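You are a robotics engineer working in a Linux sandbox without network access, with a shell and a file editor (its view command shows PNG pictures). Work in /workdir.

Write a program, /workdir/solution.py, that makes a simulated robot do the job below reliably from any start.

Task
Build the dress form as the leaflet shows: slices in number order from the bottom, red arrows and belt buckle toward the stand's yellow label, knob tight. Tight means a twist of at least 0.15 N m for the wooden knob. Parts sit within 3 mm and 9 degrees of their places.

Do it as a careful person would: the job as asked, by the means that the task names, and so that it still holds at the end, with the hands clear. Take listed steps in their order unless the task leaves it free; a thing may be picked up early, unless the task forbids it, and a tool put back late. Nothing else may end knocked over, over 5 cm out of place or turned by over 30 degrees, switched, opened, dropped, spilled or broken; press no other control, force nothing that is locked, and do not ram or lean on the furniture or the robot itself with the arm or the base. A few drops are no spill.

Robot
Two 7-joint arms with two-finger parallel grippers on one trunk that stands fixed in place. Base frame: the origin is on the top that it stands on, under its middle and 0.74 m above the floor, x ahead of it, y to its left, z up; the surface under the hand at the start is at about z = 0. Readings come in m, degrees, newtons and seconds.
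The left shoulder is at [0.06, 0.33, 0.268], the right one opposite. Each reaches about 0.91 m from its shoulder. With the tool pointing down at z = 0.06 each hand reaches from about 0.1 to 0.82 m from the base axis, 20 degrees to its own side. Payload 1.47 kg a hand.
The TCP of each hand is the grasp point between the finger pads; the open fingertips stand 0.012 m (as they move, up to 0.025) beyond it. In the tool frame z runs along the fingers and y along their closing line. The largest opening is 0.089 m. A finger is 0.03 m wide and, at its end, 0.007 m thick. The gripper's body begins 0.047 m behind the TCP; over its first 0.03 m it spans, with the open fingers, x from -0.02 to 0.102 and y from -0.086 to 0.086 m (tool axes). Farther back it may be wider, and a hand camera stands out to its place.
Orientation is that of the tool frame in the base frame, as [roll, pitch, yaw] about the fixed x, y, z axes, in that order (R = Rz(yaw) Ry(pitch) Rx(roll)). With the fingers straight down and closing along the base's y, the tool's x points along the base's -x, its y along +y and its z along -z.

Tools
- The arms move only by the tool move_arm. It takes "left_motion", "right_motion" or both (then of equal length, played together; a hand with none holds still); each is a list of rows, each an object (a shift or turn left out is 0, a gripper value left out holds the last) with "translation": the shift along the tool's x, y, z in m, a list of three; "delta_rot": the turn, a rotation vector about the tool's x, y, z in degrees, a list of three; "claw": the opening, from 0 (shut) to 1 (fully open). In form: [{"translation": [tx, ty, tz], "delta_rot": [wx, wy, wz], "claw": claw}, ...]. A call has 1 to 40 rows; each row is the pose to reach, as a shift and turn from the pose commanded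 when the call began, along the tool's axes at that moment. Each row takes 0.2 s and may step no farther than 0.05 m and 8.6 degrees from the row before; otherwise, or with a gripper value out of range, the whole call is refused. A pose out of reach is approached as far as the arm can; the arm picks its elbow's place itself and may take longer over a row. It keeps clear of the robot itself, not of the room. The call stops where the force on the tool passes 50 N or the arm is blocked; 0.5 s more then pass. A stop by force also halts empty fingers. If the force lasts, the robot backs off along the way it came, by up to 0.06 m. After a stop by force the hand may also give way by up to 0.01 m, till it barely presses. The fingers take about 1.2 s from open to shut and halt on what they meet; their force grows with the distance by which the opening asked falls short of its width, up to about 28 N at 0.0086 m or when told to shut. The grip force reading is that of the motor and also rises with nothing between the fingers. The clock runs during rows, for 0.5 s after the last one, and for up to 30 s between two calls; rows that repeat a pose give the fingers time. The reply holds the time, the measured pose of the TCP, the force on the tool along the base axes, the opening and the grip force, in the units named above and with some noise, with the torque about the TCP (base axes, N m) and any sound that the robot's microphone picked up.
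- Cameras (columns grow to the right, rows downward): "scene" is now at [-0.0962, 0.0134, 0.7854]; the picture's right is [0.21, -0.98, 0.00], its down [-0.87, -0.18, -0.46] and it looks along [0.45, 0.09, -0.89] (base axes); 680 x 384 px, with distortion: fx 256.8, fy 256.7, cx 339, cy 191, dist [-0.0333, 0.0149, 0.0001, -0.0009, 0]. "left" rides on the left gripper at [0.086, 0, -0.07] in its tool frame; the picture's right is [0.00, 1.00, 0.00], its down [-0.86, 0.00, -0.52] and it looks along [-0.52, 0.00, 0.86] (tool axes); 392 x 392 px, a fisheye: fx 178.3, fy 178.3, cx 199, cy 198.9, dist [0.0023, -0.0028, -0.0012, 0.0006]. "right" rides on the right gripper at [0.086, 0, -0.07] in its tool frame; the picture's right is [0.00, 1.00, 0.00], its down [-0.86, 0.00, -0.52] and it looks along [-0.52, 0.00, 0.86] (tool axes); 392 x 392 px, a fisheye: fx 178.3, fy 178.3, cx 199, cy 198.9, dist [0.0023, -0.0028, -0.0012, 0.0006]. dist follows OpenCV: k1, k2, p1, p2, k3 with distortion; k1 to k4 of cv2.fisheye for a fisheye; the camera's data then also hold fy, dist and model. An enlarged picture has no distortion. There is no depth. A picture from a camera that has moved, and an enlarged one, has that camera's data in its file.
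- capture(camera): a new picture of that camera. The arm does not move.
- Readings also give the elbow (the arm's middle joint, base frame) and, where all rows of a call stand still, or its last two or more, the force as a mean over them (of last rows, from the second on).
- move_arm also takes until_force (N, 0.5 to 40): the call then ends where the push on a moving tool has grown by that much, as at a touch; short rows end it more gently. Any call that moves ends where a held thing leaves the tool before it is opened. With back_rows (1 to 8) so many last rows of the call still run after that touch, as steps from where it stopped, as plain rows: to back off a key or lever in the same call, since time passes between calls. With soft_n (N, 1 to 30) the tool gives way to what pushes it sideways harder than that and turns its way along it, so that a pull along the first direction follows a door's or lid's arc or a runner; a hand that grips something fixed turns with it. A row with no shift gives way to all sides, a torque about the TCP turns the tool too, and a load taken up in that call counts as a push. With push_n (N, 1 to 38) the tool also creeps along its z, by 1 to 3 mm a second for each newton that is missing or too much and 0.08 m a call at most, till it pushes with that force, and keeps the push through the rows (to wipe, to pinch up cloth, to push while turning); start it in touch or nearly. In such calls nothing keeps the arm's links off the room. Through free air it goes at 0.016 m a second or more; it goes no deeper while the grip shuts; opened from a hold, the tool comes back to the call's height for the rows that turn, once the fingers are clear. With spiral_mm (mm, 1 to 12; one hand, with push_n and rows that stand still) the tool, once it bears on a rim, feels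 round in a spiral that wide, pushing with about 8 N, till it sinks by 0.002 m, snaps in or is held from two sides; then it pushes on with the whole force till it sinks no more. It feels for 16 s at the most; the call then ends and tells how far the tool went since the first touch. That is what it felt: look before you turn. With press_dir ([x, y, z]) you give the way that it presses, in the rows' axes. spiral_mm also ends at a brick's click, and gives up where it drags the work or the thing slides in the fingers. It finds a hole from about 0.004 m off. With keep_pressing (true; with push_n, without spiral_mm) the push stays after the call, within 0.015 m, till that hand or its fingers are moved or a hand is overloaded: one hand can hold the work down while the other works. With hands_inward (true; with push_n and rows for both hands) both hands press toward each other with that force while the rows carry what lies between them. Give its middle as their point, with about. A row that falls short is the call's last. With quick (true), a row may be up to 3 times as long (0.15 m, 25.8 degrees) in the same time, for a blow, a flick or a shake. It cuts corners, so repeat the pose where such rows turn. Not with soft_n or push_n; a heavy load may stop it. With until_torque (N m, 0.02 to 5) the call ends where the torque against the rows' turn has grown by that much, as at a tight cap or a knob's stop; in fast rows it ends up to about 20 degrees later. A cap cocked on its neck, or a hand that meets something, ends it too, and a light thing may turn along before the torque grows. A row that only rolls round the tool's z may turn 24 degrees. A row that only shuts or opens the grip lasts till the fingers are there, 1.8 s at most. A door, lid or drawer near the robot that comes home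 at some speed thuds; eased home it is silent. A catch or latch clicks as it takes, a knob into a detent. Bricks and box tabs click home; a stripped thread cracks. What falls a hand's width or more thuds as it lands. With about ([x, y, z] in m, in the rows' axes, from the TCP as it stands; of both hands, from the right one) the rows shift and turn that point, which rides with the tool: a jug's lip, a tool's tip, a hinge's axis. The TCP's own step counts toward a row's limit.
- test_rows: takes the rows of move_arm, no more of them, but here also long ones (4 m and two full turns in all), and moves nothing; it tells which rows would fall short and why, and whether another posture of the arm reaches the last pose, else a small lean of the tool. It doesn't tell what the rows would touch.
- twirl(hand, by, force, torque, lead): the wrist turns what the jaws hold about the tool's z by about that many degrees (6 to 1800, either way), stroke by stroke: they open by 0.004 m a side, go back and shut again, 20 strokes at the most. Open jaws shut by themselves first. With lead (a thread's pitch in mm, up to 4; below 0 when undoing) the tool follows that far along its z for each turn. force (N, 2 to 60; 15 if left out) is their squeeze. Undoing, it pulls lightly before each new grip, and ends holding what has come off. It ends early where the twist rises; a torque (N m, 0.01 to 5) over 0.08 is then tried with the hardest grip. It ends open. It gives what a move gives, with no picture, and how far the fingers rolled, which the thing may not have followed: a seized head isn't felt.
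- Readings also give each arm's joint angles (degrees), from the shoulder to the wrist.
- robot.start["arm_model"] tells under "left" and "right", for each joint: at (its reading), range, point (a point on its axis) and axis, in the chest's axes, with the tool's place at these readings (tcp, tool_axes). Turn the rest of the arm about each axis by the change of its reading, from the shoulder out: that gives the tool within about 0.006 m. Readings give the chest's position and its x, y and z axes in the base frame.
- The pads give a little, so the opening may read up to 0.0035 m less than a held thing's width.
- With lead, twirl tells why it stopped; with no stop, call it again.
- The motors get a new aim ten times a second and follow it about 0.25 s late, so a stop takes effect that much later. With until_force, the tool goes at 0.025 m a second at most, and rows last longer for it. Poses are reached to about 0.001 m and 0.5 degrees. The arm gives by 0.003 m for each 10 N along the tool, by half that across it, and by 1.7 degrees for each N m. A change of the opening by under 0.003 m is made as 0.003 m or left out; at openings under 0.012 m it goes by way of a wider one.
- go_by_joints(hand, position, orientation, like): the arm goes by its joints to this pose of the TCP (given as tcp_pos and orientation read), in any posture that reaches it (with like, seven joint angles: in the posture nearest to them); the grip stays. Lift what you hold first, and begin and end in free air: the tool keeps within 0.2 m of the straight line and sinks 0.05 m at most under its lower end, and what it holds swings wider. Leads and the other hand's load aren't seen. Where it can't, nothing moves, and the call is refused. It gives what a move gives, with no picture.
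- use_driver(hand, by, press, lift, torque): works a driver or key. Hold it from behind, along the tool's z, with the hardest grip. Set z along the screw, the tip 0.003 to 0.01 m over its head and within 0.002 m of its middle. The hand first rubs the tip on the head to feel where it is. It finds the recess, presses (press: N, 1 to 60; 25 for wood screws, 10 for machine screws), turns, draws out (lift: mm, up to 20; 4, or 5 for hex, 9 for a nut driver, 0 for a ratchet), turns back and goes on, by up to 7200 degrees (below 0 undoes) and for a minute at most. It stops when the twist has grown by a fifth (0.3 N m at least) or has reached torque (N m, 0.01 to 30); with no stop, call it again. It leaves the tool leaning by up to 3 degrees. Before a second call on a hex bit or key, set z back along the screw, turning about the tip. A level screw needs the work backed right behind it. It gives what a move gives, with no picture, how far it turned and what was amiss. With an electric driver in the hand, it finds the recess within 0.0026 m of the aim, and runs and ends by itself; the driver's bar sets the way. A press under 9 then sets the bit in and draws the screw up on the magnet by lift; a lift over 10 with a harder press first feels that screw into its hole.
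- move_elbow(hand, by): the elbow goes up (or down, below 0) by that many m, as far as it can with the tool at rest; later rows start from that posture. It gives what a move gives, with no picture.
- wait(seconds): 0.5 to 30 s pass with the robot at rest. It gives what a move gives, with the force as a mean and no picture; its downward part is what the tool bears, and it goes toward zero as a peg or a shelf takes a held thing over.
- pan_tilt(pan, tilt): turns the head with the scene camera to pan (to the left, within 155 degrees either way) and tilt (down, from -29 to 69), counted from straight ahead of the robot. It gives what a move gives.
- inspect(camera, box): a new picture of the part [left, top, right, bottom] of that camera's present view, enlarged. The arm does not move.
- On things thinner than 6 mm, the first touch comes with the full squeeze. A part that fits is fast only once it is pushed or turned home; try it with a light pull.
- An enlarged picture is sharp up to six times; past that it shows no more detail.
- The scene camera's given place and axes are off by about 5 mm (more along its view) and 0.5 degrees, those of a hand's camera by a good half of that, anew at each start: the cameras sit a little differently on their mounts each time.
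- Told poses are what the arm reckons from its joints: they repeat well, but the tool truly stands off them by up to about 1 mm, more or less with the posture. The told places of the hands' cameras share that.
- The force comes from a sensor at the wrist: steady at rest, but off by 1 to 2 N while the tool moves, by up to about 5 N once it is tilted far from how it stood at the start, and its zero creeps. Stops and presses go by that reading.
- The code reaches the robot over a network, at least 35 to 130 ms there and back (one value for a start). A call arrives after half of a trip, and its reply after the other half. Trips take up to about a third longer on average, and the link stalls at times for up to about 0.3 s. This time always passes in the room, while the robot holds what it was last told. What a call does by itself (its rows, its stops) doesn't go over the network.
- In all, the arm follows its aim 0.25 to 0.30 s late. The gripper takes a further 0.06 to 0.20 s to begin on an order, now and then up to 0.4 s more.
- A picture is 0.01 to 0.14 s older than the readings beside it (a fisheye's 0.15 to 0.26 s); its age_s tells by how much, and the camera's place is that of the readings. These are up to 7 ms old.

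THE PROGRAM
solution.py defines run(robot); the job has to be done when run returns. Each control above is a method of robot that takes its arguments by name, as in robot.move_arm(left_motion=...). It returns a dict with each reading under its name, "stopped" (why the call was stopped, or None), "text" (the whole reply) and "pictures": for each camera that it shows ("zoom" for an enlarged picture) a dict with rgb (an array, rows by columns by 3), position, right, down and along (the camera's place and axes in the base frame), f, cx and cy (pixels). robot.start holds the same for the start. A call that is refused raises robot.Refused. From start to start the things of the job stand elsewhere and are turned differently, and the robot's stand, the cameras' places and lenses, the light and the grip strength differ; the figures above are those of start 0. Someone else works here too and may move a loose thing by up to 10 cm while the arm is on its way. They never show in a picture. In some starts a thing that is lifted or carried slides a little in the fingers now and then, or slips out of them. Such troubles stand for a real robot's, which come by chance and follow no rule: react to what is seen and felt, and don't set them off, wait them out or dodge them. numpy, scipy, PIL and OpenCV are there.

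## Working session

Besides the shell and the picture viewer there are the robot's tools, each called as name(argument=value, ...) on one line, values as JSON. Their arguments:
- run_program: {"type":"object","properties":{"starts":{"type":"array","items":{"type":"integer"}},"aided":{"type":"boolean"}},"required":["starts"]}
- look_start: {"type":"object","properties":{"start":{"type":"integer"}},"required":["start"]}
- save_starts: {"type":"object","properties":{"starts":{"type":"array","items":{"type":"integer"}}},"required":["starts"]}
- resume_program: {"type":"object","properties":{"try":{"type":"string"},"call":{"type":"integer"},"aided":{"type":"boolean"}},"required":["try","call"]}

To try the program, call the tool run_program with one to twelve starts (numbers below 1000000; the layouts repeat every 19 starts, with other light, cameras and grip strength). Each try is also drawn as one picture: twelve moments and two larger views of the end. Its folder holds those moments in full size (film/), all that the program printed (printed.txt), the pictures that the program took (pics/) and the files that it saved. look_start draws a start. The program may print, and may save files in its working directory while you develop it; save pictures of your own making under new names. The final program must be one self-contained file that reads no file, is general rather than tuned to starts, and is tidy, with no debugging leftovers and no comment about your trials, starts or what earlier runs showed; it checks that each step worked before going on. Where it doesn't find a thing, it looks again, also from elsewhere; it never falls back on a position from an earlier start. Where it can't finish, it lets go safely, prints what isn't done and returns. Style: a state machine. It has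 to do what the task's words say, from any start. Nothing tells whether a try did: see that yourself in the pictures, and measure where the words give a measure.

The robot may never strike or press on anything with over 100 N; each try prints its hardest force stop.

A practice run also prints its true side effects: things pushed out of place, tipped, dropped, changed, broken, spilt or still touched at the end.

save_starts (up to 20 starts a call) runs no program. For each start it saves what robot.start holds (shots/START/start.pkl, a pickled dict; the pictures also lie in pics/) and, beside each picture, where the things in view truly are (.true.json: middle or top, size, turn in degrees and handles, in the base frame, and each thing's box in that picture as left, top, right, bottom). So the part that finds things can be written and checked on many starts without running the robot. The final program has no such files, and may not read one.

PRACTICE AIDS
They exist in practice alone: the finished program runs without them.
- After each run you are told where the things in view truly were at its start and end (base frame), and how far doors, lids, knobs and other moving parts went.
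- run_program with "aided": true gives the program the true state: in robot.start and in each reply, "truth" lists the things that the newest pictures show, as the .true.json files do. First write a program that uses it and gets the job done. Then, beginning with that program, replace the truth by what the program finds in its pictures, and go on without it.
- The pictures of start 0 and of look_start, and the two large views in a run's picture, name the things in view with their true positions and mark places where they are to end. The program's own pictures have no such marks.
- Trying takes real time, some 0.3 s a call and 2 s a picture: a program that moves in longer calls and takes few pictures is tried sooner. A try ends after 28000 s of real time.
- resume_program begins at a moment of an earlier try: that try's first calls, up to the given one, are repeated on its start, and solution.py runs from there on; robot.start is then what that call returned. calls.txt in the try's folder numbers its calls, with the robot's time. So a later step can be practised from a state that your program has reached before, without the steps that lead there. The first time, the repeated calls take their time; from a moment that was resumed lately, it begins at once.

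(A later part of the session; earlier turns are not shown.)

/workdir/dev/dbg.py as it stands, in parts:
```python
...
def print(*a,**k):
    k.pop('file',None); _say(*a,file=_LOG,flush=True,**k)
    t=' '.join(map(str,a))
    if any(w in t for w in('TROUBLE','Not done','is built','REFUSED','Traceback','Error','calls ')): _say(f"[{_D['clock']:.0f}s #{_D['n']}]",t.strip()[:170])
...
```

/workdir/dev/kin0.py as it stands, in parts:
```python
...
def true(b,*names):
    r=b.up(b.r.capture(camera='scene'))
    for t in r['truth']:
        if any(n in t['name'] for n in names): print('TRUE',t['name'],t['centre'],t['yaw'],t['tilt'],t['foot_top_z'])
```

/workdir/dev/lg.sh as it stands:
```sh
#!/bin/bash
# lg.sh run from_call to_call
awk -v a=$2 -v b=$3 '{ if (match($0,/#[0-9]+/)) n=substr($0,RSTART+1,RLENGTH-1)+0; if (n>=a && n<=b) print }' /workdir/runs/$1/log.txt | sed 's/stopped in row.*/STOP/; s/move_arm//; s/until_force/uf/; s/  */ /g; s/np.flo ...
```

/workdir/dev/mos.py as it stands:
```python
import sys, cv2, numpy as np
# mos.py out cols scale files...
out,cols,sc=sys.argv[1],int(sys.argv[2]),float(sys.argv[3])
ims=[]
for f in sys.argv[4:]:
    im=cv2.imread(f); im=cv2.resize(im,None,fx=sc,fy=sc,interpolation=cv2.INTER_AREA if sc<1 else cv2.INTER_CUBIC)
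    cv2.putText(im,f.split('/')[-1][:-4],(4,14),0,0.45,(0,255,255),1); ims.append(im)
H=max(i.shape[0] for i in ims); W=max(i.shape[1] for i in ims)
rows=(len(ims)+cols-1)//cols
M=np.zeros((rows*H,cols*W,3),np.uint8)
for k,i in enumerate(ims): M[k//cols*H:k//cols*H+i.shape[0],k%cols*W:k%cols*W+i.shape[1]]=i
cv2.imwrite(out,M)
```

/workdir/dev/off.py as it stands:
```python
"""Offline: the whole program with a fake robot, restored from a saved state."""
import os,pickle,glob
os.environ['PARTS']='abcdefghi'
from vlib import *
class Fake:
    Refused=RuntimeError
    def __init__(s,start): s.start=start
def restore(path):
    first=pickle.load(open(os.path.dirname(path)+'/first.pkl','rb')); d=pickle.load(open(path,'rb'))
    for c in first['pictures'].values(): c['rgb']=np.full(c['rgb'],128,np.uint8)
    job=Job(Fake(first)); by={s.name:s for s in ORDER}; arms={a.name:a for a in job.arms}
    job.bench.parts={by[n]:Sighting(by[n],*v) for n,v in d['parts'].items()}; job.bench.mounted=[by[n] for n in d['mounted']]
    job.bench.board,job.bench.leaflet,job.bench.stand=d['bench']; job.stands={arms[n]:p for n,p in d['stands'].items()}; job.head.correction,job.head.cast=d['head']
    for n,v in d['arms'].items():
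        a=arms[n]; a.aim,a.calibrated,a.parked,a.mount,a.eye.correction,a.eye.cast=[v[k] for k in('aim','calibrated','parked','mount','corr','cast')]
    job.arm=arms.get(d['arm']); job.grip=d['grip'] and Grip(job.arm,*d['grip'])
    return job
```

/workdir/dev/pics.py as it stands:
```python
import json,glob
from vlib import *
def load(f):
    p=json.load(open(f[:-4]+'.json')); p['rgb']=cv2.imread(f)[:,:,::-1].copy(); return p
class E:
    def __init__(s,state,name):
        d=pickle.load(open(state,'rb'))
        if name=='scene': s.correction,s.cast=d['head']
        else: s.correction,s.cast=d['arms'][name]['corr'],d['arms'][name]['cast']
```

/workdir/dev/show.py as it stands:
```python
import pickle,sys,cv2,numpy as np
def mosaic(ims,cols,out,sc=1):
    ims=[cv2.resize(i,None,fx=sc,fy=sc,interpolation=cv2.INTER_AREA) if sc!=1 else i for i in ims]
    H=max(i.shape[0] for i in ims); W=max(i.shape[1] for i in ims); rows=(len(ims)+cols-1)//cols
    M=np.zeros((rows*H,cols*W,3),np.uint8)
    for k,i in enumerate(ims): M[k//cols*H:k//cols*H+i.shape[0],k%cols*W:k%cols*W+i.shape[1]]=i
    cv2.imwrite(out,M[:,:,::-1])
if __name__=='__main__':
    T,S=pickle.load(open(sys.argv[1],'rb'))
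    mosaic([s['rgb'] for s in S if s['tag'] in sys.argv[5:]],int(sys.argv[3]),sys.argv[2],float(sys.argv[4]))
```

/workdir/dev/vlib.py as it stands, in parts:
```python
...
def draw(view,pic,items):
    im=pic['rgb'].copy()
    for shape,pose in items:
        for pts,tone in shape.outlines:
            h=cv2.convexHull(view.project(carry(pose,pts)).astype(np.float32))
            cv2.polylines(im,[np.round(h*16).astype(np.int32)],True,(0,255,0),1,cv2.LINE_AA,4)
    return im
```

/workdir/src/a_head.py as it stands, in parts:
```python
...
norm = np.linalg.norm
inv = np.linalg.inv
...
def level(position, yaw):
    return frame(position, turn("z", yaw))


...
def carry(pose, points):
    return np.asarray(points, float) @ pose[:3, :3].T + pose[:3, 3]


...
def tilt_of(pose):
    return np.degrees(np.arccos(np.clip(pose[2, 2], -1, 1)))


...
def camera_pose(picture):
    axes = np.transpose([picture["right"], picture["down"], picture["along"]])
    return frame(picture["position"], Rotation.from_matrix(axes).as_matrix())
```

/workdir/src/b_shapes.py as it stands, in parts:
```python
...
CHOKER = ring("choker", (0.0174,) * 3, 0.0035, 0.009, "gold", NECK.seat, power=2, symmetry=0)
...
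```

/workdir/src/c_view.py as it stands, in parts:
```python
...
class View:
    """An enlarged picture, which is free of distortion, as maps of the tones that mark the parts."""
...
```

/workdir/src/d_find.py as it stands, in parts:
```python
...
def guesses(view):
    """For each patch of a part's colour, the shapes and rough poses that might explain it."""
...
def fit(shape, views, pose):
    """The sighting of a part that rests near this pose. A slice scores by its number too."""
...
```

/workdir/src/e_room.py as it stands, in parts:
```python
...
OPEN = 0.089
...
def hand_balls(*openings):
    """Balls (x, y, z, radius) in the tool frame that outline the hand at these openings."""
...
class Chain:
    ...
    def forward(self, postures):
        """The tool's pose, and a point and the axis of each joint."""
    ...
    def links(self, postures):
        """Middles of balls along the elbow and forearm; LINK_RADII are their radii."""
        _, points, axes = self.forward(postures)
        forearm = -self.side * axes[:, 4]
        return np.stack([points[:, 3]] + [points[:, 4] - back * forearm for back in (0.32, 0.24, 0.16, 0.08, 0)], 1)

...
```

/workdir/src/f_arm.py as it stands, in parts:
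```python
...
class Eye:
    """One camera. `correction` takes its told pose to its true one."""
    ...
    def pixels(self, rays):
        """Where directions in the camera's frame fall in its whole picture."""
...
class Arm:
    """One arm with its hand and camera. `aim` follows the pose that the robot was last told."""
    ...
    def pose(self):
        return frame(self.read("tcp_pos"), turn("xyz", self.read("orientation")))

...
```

```bash
cd /workdir; bash dev/lg.sh 019_start13 452 482 200; sed -n 452,468p runs/019_start13/calls.txt; grep -n "TROUBLE" runs/019_start6/log.txt runs/019_start9/log.txt runs/019_start15/log.txt runs/019_start11/log.txt| cut -c1-200
```

```text
[728s #452] check slice 9 a0
 #453 find_on_post slice 9 q0.80 [285.5 70.7 199.1] y-91.4 t0.1 moved [ 0.1 -0.5 -0.9] [-0. 0.1 0.3] ERR [-0.5 0.7 0.1] y-0 t0
[728s #453] plan slice 10 a0
 grip right lean 0 head 82
[728s #453] hover slice 10 a0
 #457 observe True q0.85 [295.5 195.5 5.8] y-97.1 t0.0 ERR [-0.5 0.5 -0.2] y-0 t0
 final [295.5 195.6 5.8] y-97.1 t0.0 q0.85 ERR [-0.5 0.6 -0.2] y-0 t0
[736s #457] pick slice 10 a0
 #460 right {'uf': 6} F[0.4, -0.5, -0.2] T[0.07, 0.05, -0.01] w0.0564 
 TROUBLE the hand met something on its way to slice 10
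[740s #460] recover slice 10 a1
[745s #464] inspect slice 10 a1
 #469 observe True q0.83 [295.8 193.8 6.5] y-96.8 t0.0 ERR [-0.2 -1.2 0.5] y0 t0
[755s #469] plan slice 10 a1
 grip left lean 0 head 83
[755s #469] hover slice 10 a1
 #471 observe True q0.84 [295.8 194.4 6.7] y-96.8 t0.0 ERR [-0.2 -0.6 0.7] y0 t0
 final [295.7 194.9 7.7] y-96.3 t0.0 q0.83 ERR [-0.3 -0.1 1.7] y1 t0
[756s #471] pick slice 10 a1
 #474 left {'uf': 6} F[0.4, 0.0, 0.1] T[0.0, 0.07, 0.01] w0.0569 
 width 0.0404 expected 0.0406
[766s #477] carry_to_post slice 10 a1
 #481 measure_load slice 10 q0.75 [285.7 69.5 288.5] y-92.0 t0.2 moved [ 0.3 -0.2 -0.4] [ 0. 0.2 -0.1] ERR [-0.3 -0.6 1.5] y1 t0
[771s #481] thread slice 10 a1
452 728.1 s move_arm
453 728.2 s inspect
454 729.3 s move_arm
455 733.2 s go_by_joints
456 735.6 s move_arm
457 735.6 s inspect
458 737.0 s move_arm
459 738.2 s move_arm
460 740.5 s move_arm
461 741.2 s move_arm
462 742.9 s move_arm
463 744.7 s move_arm
464 744.7 s inspect
465 746.8 s move_arm
466 749.7 s go_by_joints
467 752.0 s go_by_joints
468 754.6 s move_arm
runs/019_start6/log.txt:21:   TROUBLE slice 8 is not where it was
runs/019_start6/log.txt:277:   TROUBLE the hand met something on its way to slice 10
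runs/019_start9/log.txt:104:   TROUBLE the right hand was stopped (stopped in row 3 (right hand): the arm was blocked; the commanded pose is now the measured one)
runs/019_start9/log.txt:298:   TROUBLE the left hand was stopped (stopped in row 9 (left hand): the held thing left the tool; the commanded pose is now the measured one)
runs/019_start11/log.txt:179:   TROUBLE the right hand was stopped (stopped in row 4 (right hand): the held thing left the tool; the commanded pose is now the measured one)
runs/019_start11/log.txt:241:   TROUBLE the fingers did not close on slice 8 as they should
runs/019_start11/log.txt:353:   TROUBLE the right hand was stopped (stopped in row 3 (right hand): the held thing left the tool; the commanded pose is now the measured one)
runs/019_start11/log.txt:439:   TROUBLE the right hand was stopped (stopped in row 4 (right hand): the held thing left the tool; the commanded pose is now the measured one)
```

```bash
cd /workdir; python dev/mos.py view/a.png 3 1.3 runs/019_start15/pics/240_zoom.png runs/019_start15/pics/000_right.png runs/019_start3/pics/000_right.png
```

```text
(no output)
```

View /workdir/view/a.png

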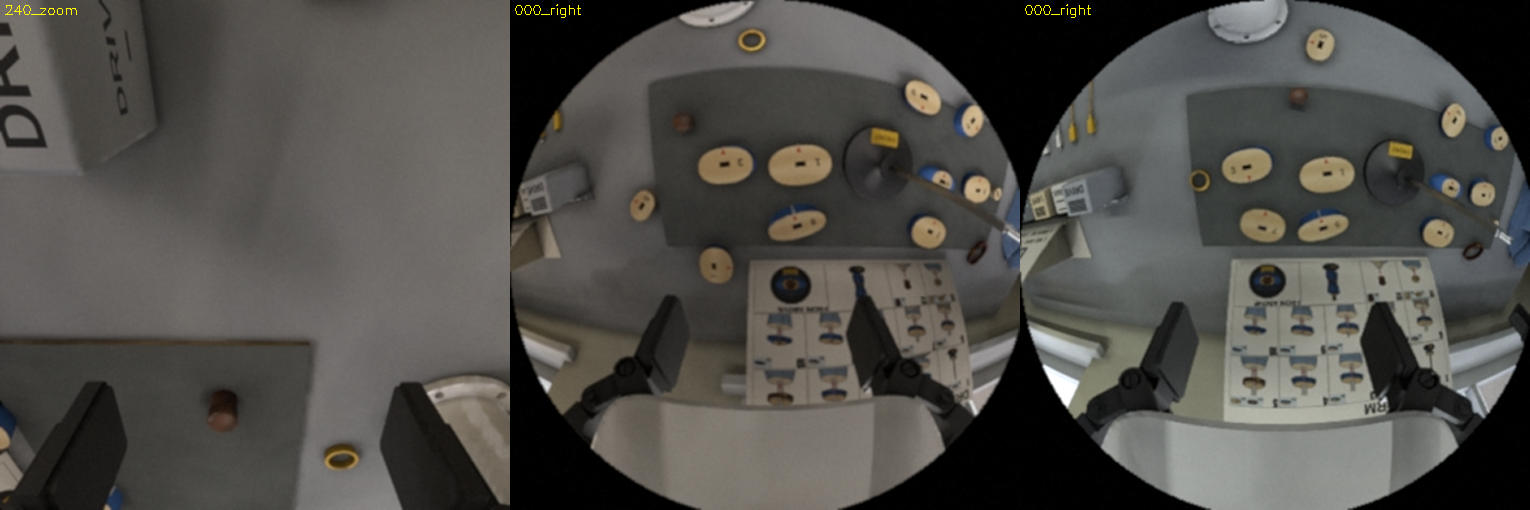

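```bash
cd /workdir/dev; cat > q2.py <<'E'
import os,json,glob
os.environ['PARTS']='abcdefghi'
from vlib import *
np.set_printoptions(suppress=True,precision=3)
p=json.load(open('/workdir/runs/019_start15/pics/240_zoom.json')); P=camera_pose(p)
ray=lambda u,v:P[:3,:3]@((u/1.3-p['cx'])/p['f'],(v/1.3-p['cy'])/p['f'],1)
r=ray(157,125); foot=P[:3,3]-r*P[2,3]/r[2]; r=ray(80,172); t=(foot-P[:3,3])[:2]@r[:2]/(r[:2]@r[:2]); print(foot,P[:3,3]+t*r)
tr=json.load(open(glob.glob(f'/workdir/shots/15/pics/*scene.true.json')[0])); print([t['centre'] for t in (tr if isinstance(tr,list) else tr['things']) if t['name']=='dress form stand'])
ims=[]
for s in (0,2,6,7,11,15):
    st=pickle.load(open(f'/workdir/shots/{s}/start.pkl','rb')); p=st['pictures']['scene']
    class R: start=st
    e=Eye(R,'scene'); P=camera_pose(p); im=cv2.resize(p['rgb'],None,fx=1.2,fy=1.2)
    for n in ('left','right'):
        a=Arm(R,n); L=a.chain.links(a.posture)[0]; hb=hand_balls(OPEN)[:6]
        if s==0: print(a.chain.forward(a.posture)[1][0],a.chain.forward(a.posture)[2][0],a.pose[:3,3])
        for c,r in list(zip(L,a.chain.LINK_RADII))+list(zip(carry(a.pose,hb[:,:3]),hb[:,3])):
            q=carry(inv(P),c); d=q/norm(q); u=np.cross(d,(0,1,0)); u/=norm(u); v=np.cross(d,u)
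            ring_=np.array([q+r*(np.cos(t)*u+np.sin(t)*v) for t in np.linspace(0,6.28,30)])
            if q[2]>0.1: cv2.polylines(im,[np.round(e.pixels(ring_)*1.2).astype(np.int32)],True,(0,200,0),1,cv2.LINE_AA)
    ims.append(im)
cv2.imwrite('/workdir/view/a.png',np.vstack([np.hstack(ims[i:i+2]) for i in (0,2,4)])[:,:,::-1])
E
python q2.py
```

```text
[ 0.307 -0.586  0.   ] [ 0.307 -0.585  0.106]
[[0.336, -0.08, 0.138]]
[[ 0.06   0.33   0.268]
 [ 0.06   0.33   0.268]
 [-0.051  0.205  0.509]
 [-0.009  0.221  0.537]
 [ 0.297  0.375  0.615]
 [ 0.297  0.375  0.615]
 [ 0.363  0.412  0.518]] [[ 0.     0.    -1.   ]
 [-0.749  0.662  0.   ]
 [ 0.377  0.427 -0.822]
 [-0.481  0.849  0.22 ]
 [-0.871 -0.492 -0.008]
 [-0.492  0.871  0.002]
 [ 0.    -0.002  1.   ]] [0.363 0.413 0.368]
[[ 0.06  -0.33   0.268]
 [ 0.06  -0.33   0.268]
 [ 0.137 -0.307  0.55 ]
 [ 0.176 -0.274  0.537]
 [ 0.447 -0.053  0.511]
 [ 0.447 -0.053  0.511]
 [ 0.505 -0.004  0.414]] [[ 0.     0.     1.   ]
 [-0.286  0.958  0.   ]
 [ 0.263  0.078  0.962]
 [-0.622  0.776  0.107]
 [ 0.726  0.623 -0.291]
 [-0.651  0.759  0.   ]
 [-0.    -0.    -1.   ]] [ 0.505 -0.004  0.264]
```

View /workdir/view/a.png

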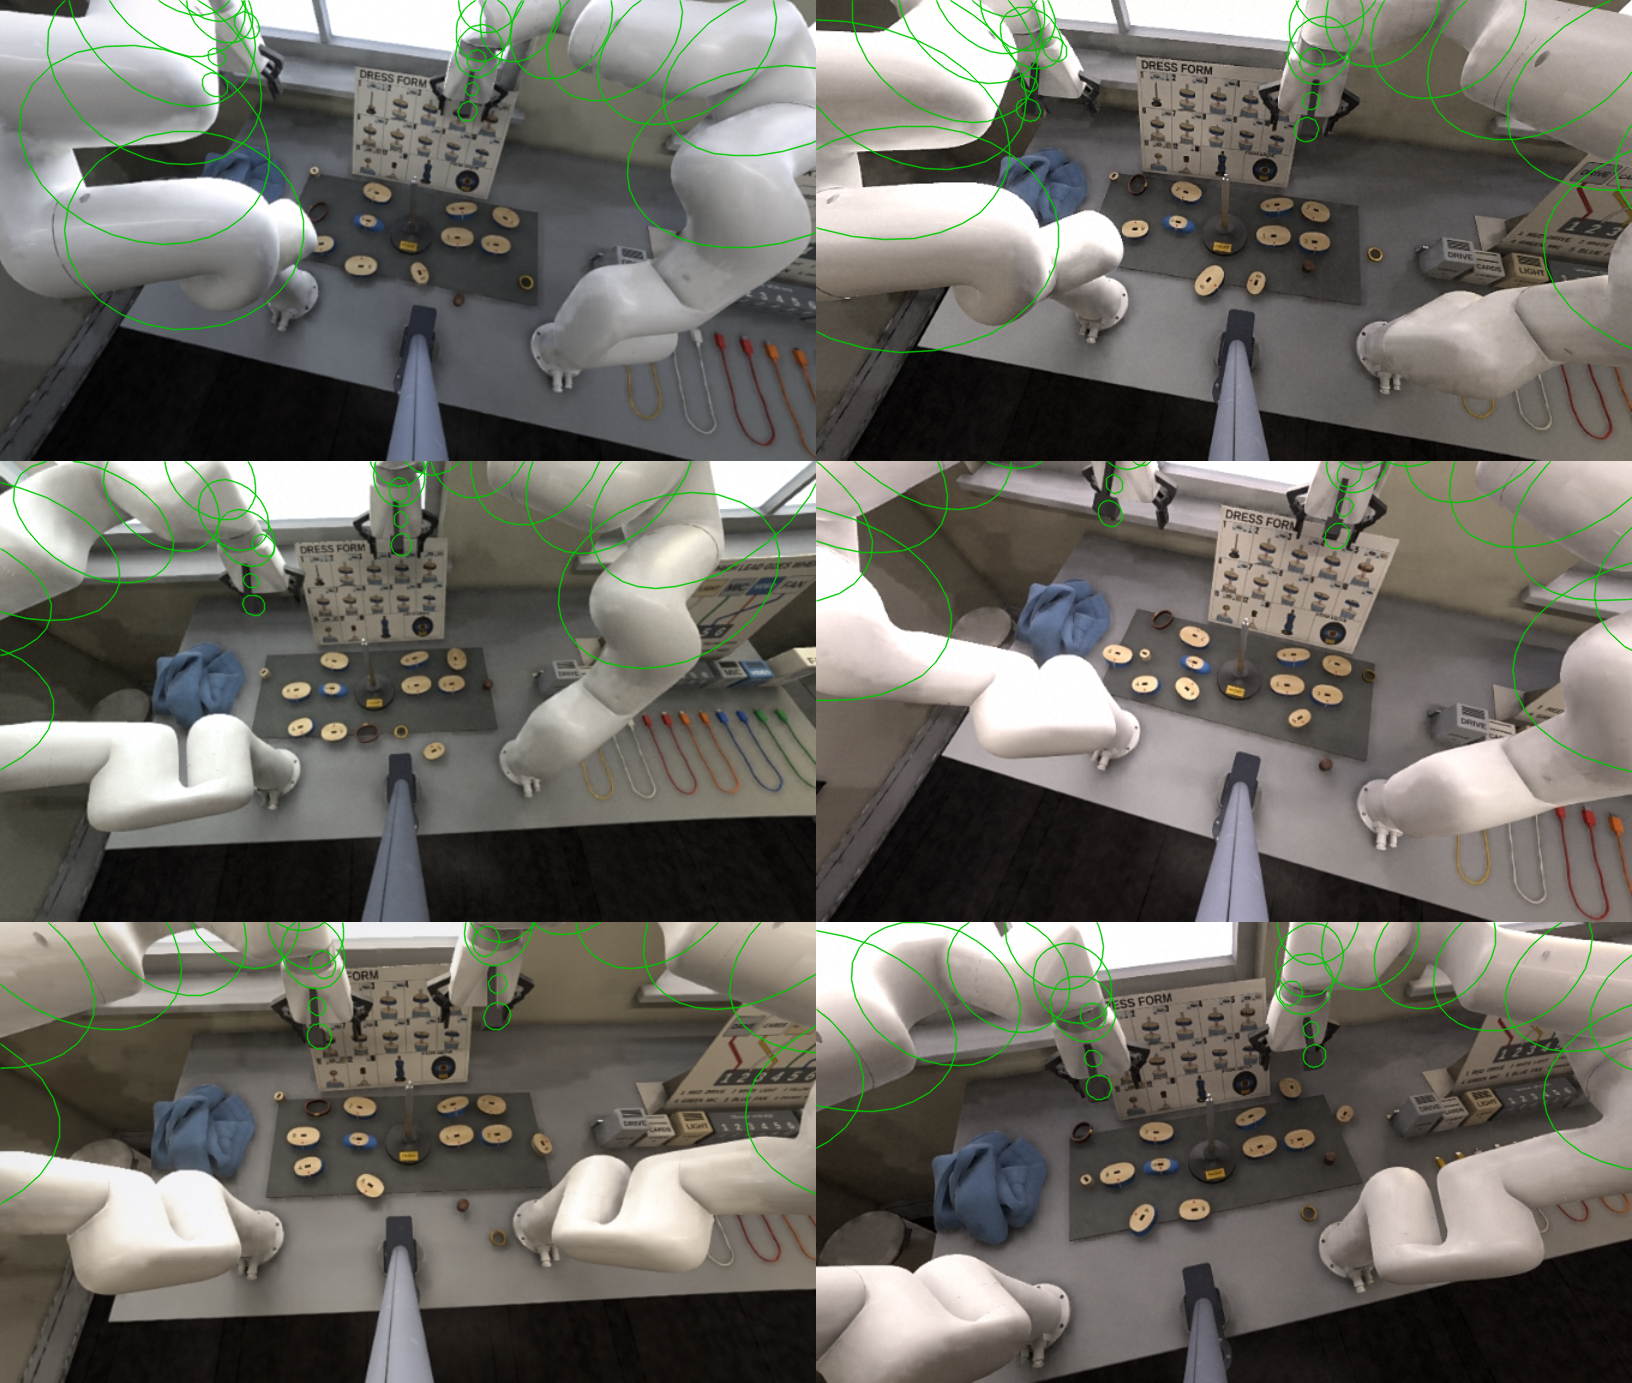

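```bash
cd /workdir; sed -n 345,445p runs/019_start11/log.txt | cut -c1-150 | grep -v "^     [a-z]" | head -70; F=$(ls runs/019_start11/pics/*.png | tail -62 | head -24); python dev/mos.py view/a.png 8 0.5 $F
```

```text
[761s #481] plan choker a0
   grip right lean 38 head 61
[761s #481] hover choker a0
   #485 observe True q0.74 [  38.5 -224.7    0.8] y1.4 t0.0 ERR [1.5 1.3 0.3] y0 t0
   final [  38.4 -224.7    0.7] y3.2 t0.0 q0.75 ERR [1.4 1.3 0.2] y-0 t0
[770s #485] pick choker a0
   #488 move_arm right {'until_force': 6} F[0.6, -0.1, -0.6] T[-0.02, 0.11, -0.07] w0.0507  
   #490 move_arm right {} F[0.7, 0.0, -0.7] T[-0.05, 0.12, -0.08] w0.0 load [  37.7 -225.4   13.6] y1.4 t0.1 stopped in row 3 (right hand): the held t
   TROUBLE the right hand was stopped (stopped in row 3 (right hand): the held thing left the tool; the commanded pose is now the measured one)
[777s #490] recover choker a1
[783s #494] survey choker a1
[788s #507] inspect choker a1
   #511 observe False None
[796s #511] lost choker a1
[796s #511] survey choker a2
[803s #524] inspect choker a2
   #528 observe False None
[811s #528] lost choker a2
[811s #528] survey choker a3
[819s #541] inspect choker a3
   #545 observe False None
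[827s #545] lost choker a3
[827s #545] survey choker a4
[834s #558] inspect choker a4
   #562 observe False None
[842s #562] lost choker a4
[842s #562] survey choker a5
[850s #575] inspect choker a5
   #579 observe False None
[858s #579] lost choker a5
[858s #579] survey choker a6
[866s #592] inspect choker a6
   #596 observe False None
[874s #596] lost choker a6
[874s #596] survey choker a7
[881s #609] inspect choker a7
   #613 observe False None
[889s #613] lost choker a7
[889s #613] survey choker a8
[897s #626] inspect choker a8
   #630 observe False None
[905s #630] lost choker a8
[905s #630] survey choker a9
[913s #643] inspect choker a9
   #646 observe True q0.84 [  34.6 -230.4    1.1] y7.2 t0.0 ERR [0.6 1.6 0.6] y0 t0
[921s #646] plan choker a9
   grip right lean 38 head 127
[921s #646] hover choker a9
   #650 observe True q0.93 [  34.1 -230.6    1.7] y9.6 t0.0 ERR [0.1 1.4 1.2] y-0 t0
   final [  35.  -231.5    0.5] y12.8 t0.0 q0.88 ERR [1.  0.5 0. ] y0 t0
[928s #650] pick choker a9
   #653 move_arm right {'until_force': 6} F[0.5, -0.1, -0.8] T[-0.03, 0.01, -0.04] w0.0503  
   width 0.0344 expected 0.0348
[938s #656] carry_to_post choker a9
   #660 measure_load choker q0.39 [289.1 -29.5 288.8] y0.4 t1.6 moved [1.4 0.7 0. ] [ 1.3 -0.5 -0. ] ERR [ 2.  -0.6  1.3] y-0 t0
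[944s #660] set_down choker a9
   #665 move_arm right {'until_force': 4} F[0.5, -0.3, -0.5] T[0.05, 0.16, 0.03] w0.0344 load [203.3 275.6   7.5] y-149.6 t0.1 stopped in row 10 (righ
[961s #668] inspect choker a10
   #673 observe True q1.00 [202.3 274.8   9.3] y-150.9 t0.0 ERR [ 0.3 -0.2  2.8] y0 t0
[971s #673] plan choker a10
   grip right lean 28 head -61
[976s #675] hover choker a10
   #678 observe True q0.98 [203.9 275.    7.9] y-151.1 t0.0 ERR [1.9 0.  1.4] y0 t0
   final [203.9 275.    7.9] y-151.1 t0.0 q0.98 ERR [1.9 0.  1.4] y0 t0
[983s #678] pick choker a10
   #681 move_arm right {'until_force': 6} F[0.6, 0.3, -0.8] T[0.01, 0.11, 0.05] w0.0507  
   #684 move_arm right {} F[0.5, 0.1, -0.7] T[0.04, 0.09, 0.04] w0.0019 load [203.8 274.7  72.8] y-150.8 t0.1 stopped in row 4 (right hand): the held 
   TROUBLE the right hand was stopped (stopped in row 4 (right hand): the held thing left the tool; the commanded pose is now the measured one)
[992s #684] recover choker a11
[998s #688] survey choker a11
```

View /workdir/view/a.png

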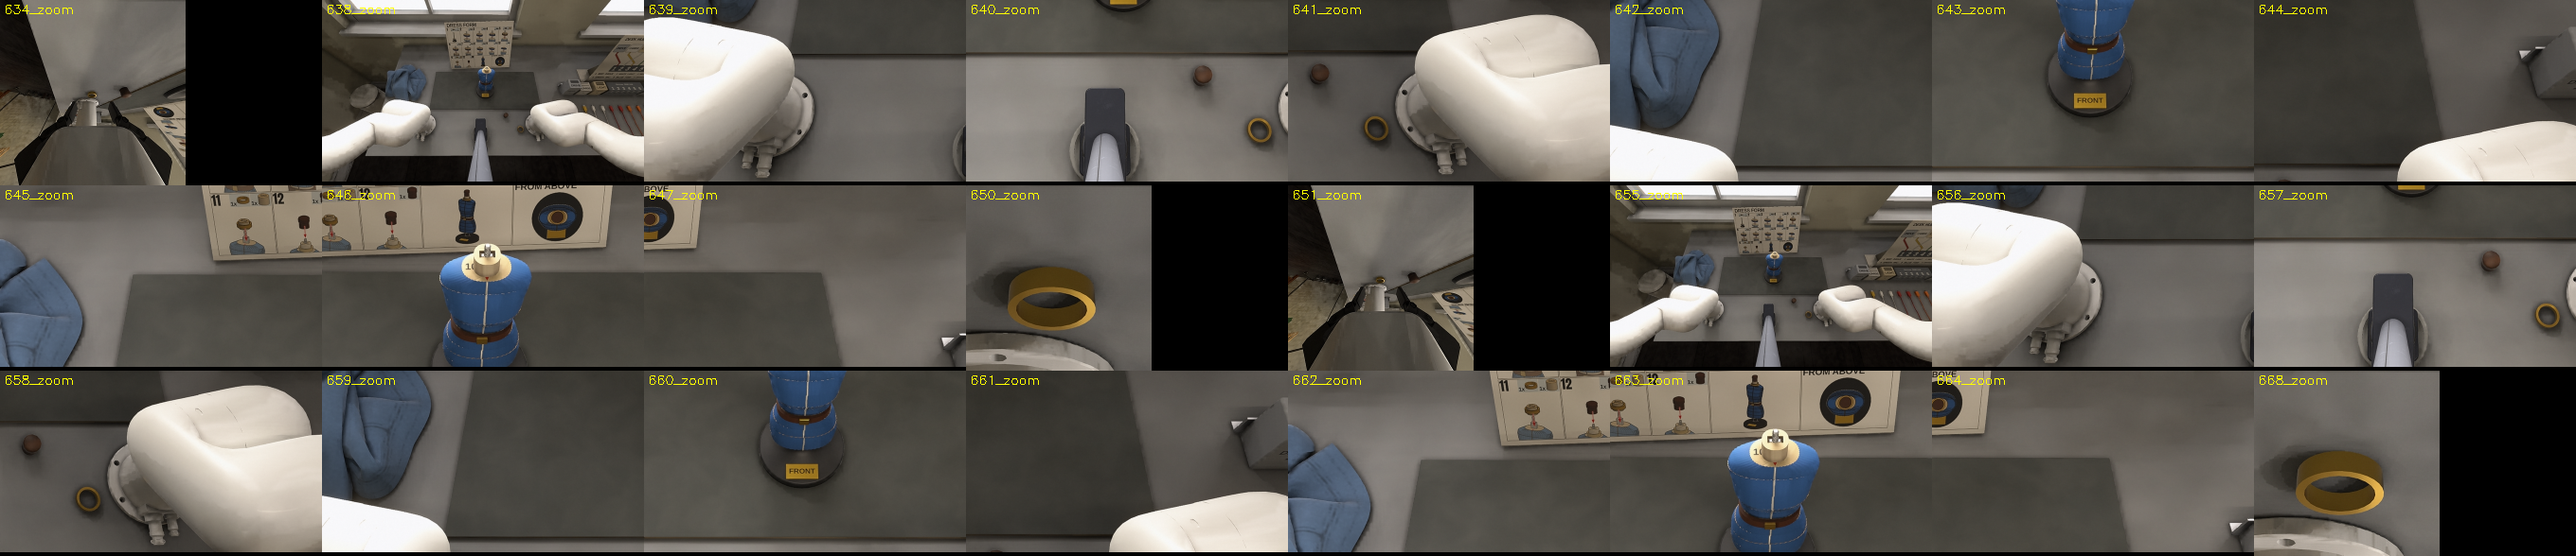

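```bash
cd /workdir/dev; ls ../runs/019_start11/state_[56]*; cat > q3.py <<'E'
from off import *
from pics import *
np.set_printoptions(suppress=True,precision=4)
st=sorted(glob.glob('/workdir/runs/019_start11/state_5*.pkl'))[1]
job=restore(st); k=job.bench.parts[CHOKER]; print(k.pose[:3,3],k.score)
p=load('/workdir/runs/019_start11/pics/650_zoom.png'); v=View(p,E(st,'right')); print(p['position'],p['along'])
s=fit(CHOKER,[v],k.pose); print(s.pose[:3,3],tilt_of(s.pose),s.score)
ims=[draw(v,p,[(CHOKER,k.pose)]),draw(v,p,[(CHOKER,s.pose)])]
for o in guesses(v):
    for sh,po in o:
        s=fit(sh,[v],po); print(sh.name,po[:3,3],s.pose[:3,3],tilt_of(s.pose),s.score); ims.append(draw(v,p,[(sh,s.pose)]))
s=fit(CHOKER,[v],level((0.0346,-0.2304,0.001),0)); print(s.pose[:3,3],s.score); ims.append(draw(v,p,[(CHOKER,s.pose)]))
ims.append(np.dstack([((v.tones['gold']>0.55)&(v.tones['brown']<0.8))*255]*3).astype(np.uint8))
cv2.imwrite('/workdir/view/a.png',np.hstack(ims)[:,:,::-1])
E
python q3.py
```

```text
../runs/019_start11/state_507.pkl
../runs/019_start11/state_524.pkl
../runs/019_start11/state_541.pkl
../runs/019_start11/state_558.pkl
../runs/019_start11/state_575.pkl
../runs/019_start11/state_592.pkl
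../runs/019_start11/state_609.pkl
../runs/019_start11/state_626.pkl
../runs/019_start11/state_643.pkl
../runs/019_start11/state_660.pkl
../runs/019_start11/state_668.pkl
[ 0.0317 -0.2215  0.0014] 0.8703703703703703
[-0.0341, -0.1058, 0.0943] [0.4126, -0.7208, -0.5569]
[ 0.0285 -0.2199  0.0052] 11.709572683045396 0.4537037037037037
neck [ 0.0224 -0.21    0.004 ] [ 0.0181 -0.2023  0.009 ] 3.969928217811512 0.54
neck [ 0.0224 -0.21    0.004 ] [ 0.0213 -0.2053  0.0069] 4.045169275609431 0.48
neck [ 0.0224 -0.21    0.004 ] [ 0.02   -0.2045  0.0075] 3.4274512696877504 0.48
neck [ 0.0224 -0.21    0.004 ] [ 0.0195 -0.2033  0.0081] 2.9838055852811984 0.42
choker [ 0.0283 -0.2193  0.004 ] [ 0.0285 -0.2199  0.0054] 12.120421743382696 0.3888888888888889
[ 0.0346 -0.2308  0.0006] 0.8194444444444444
```

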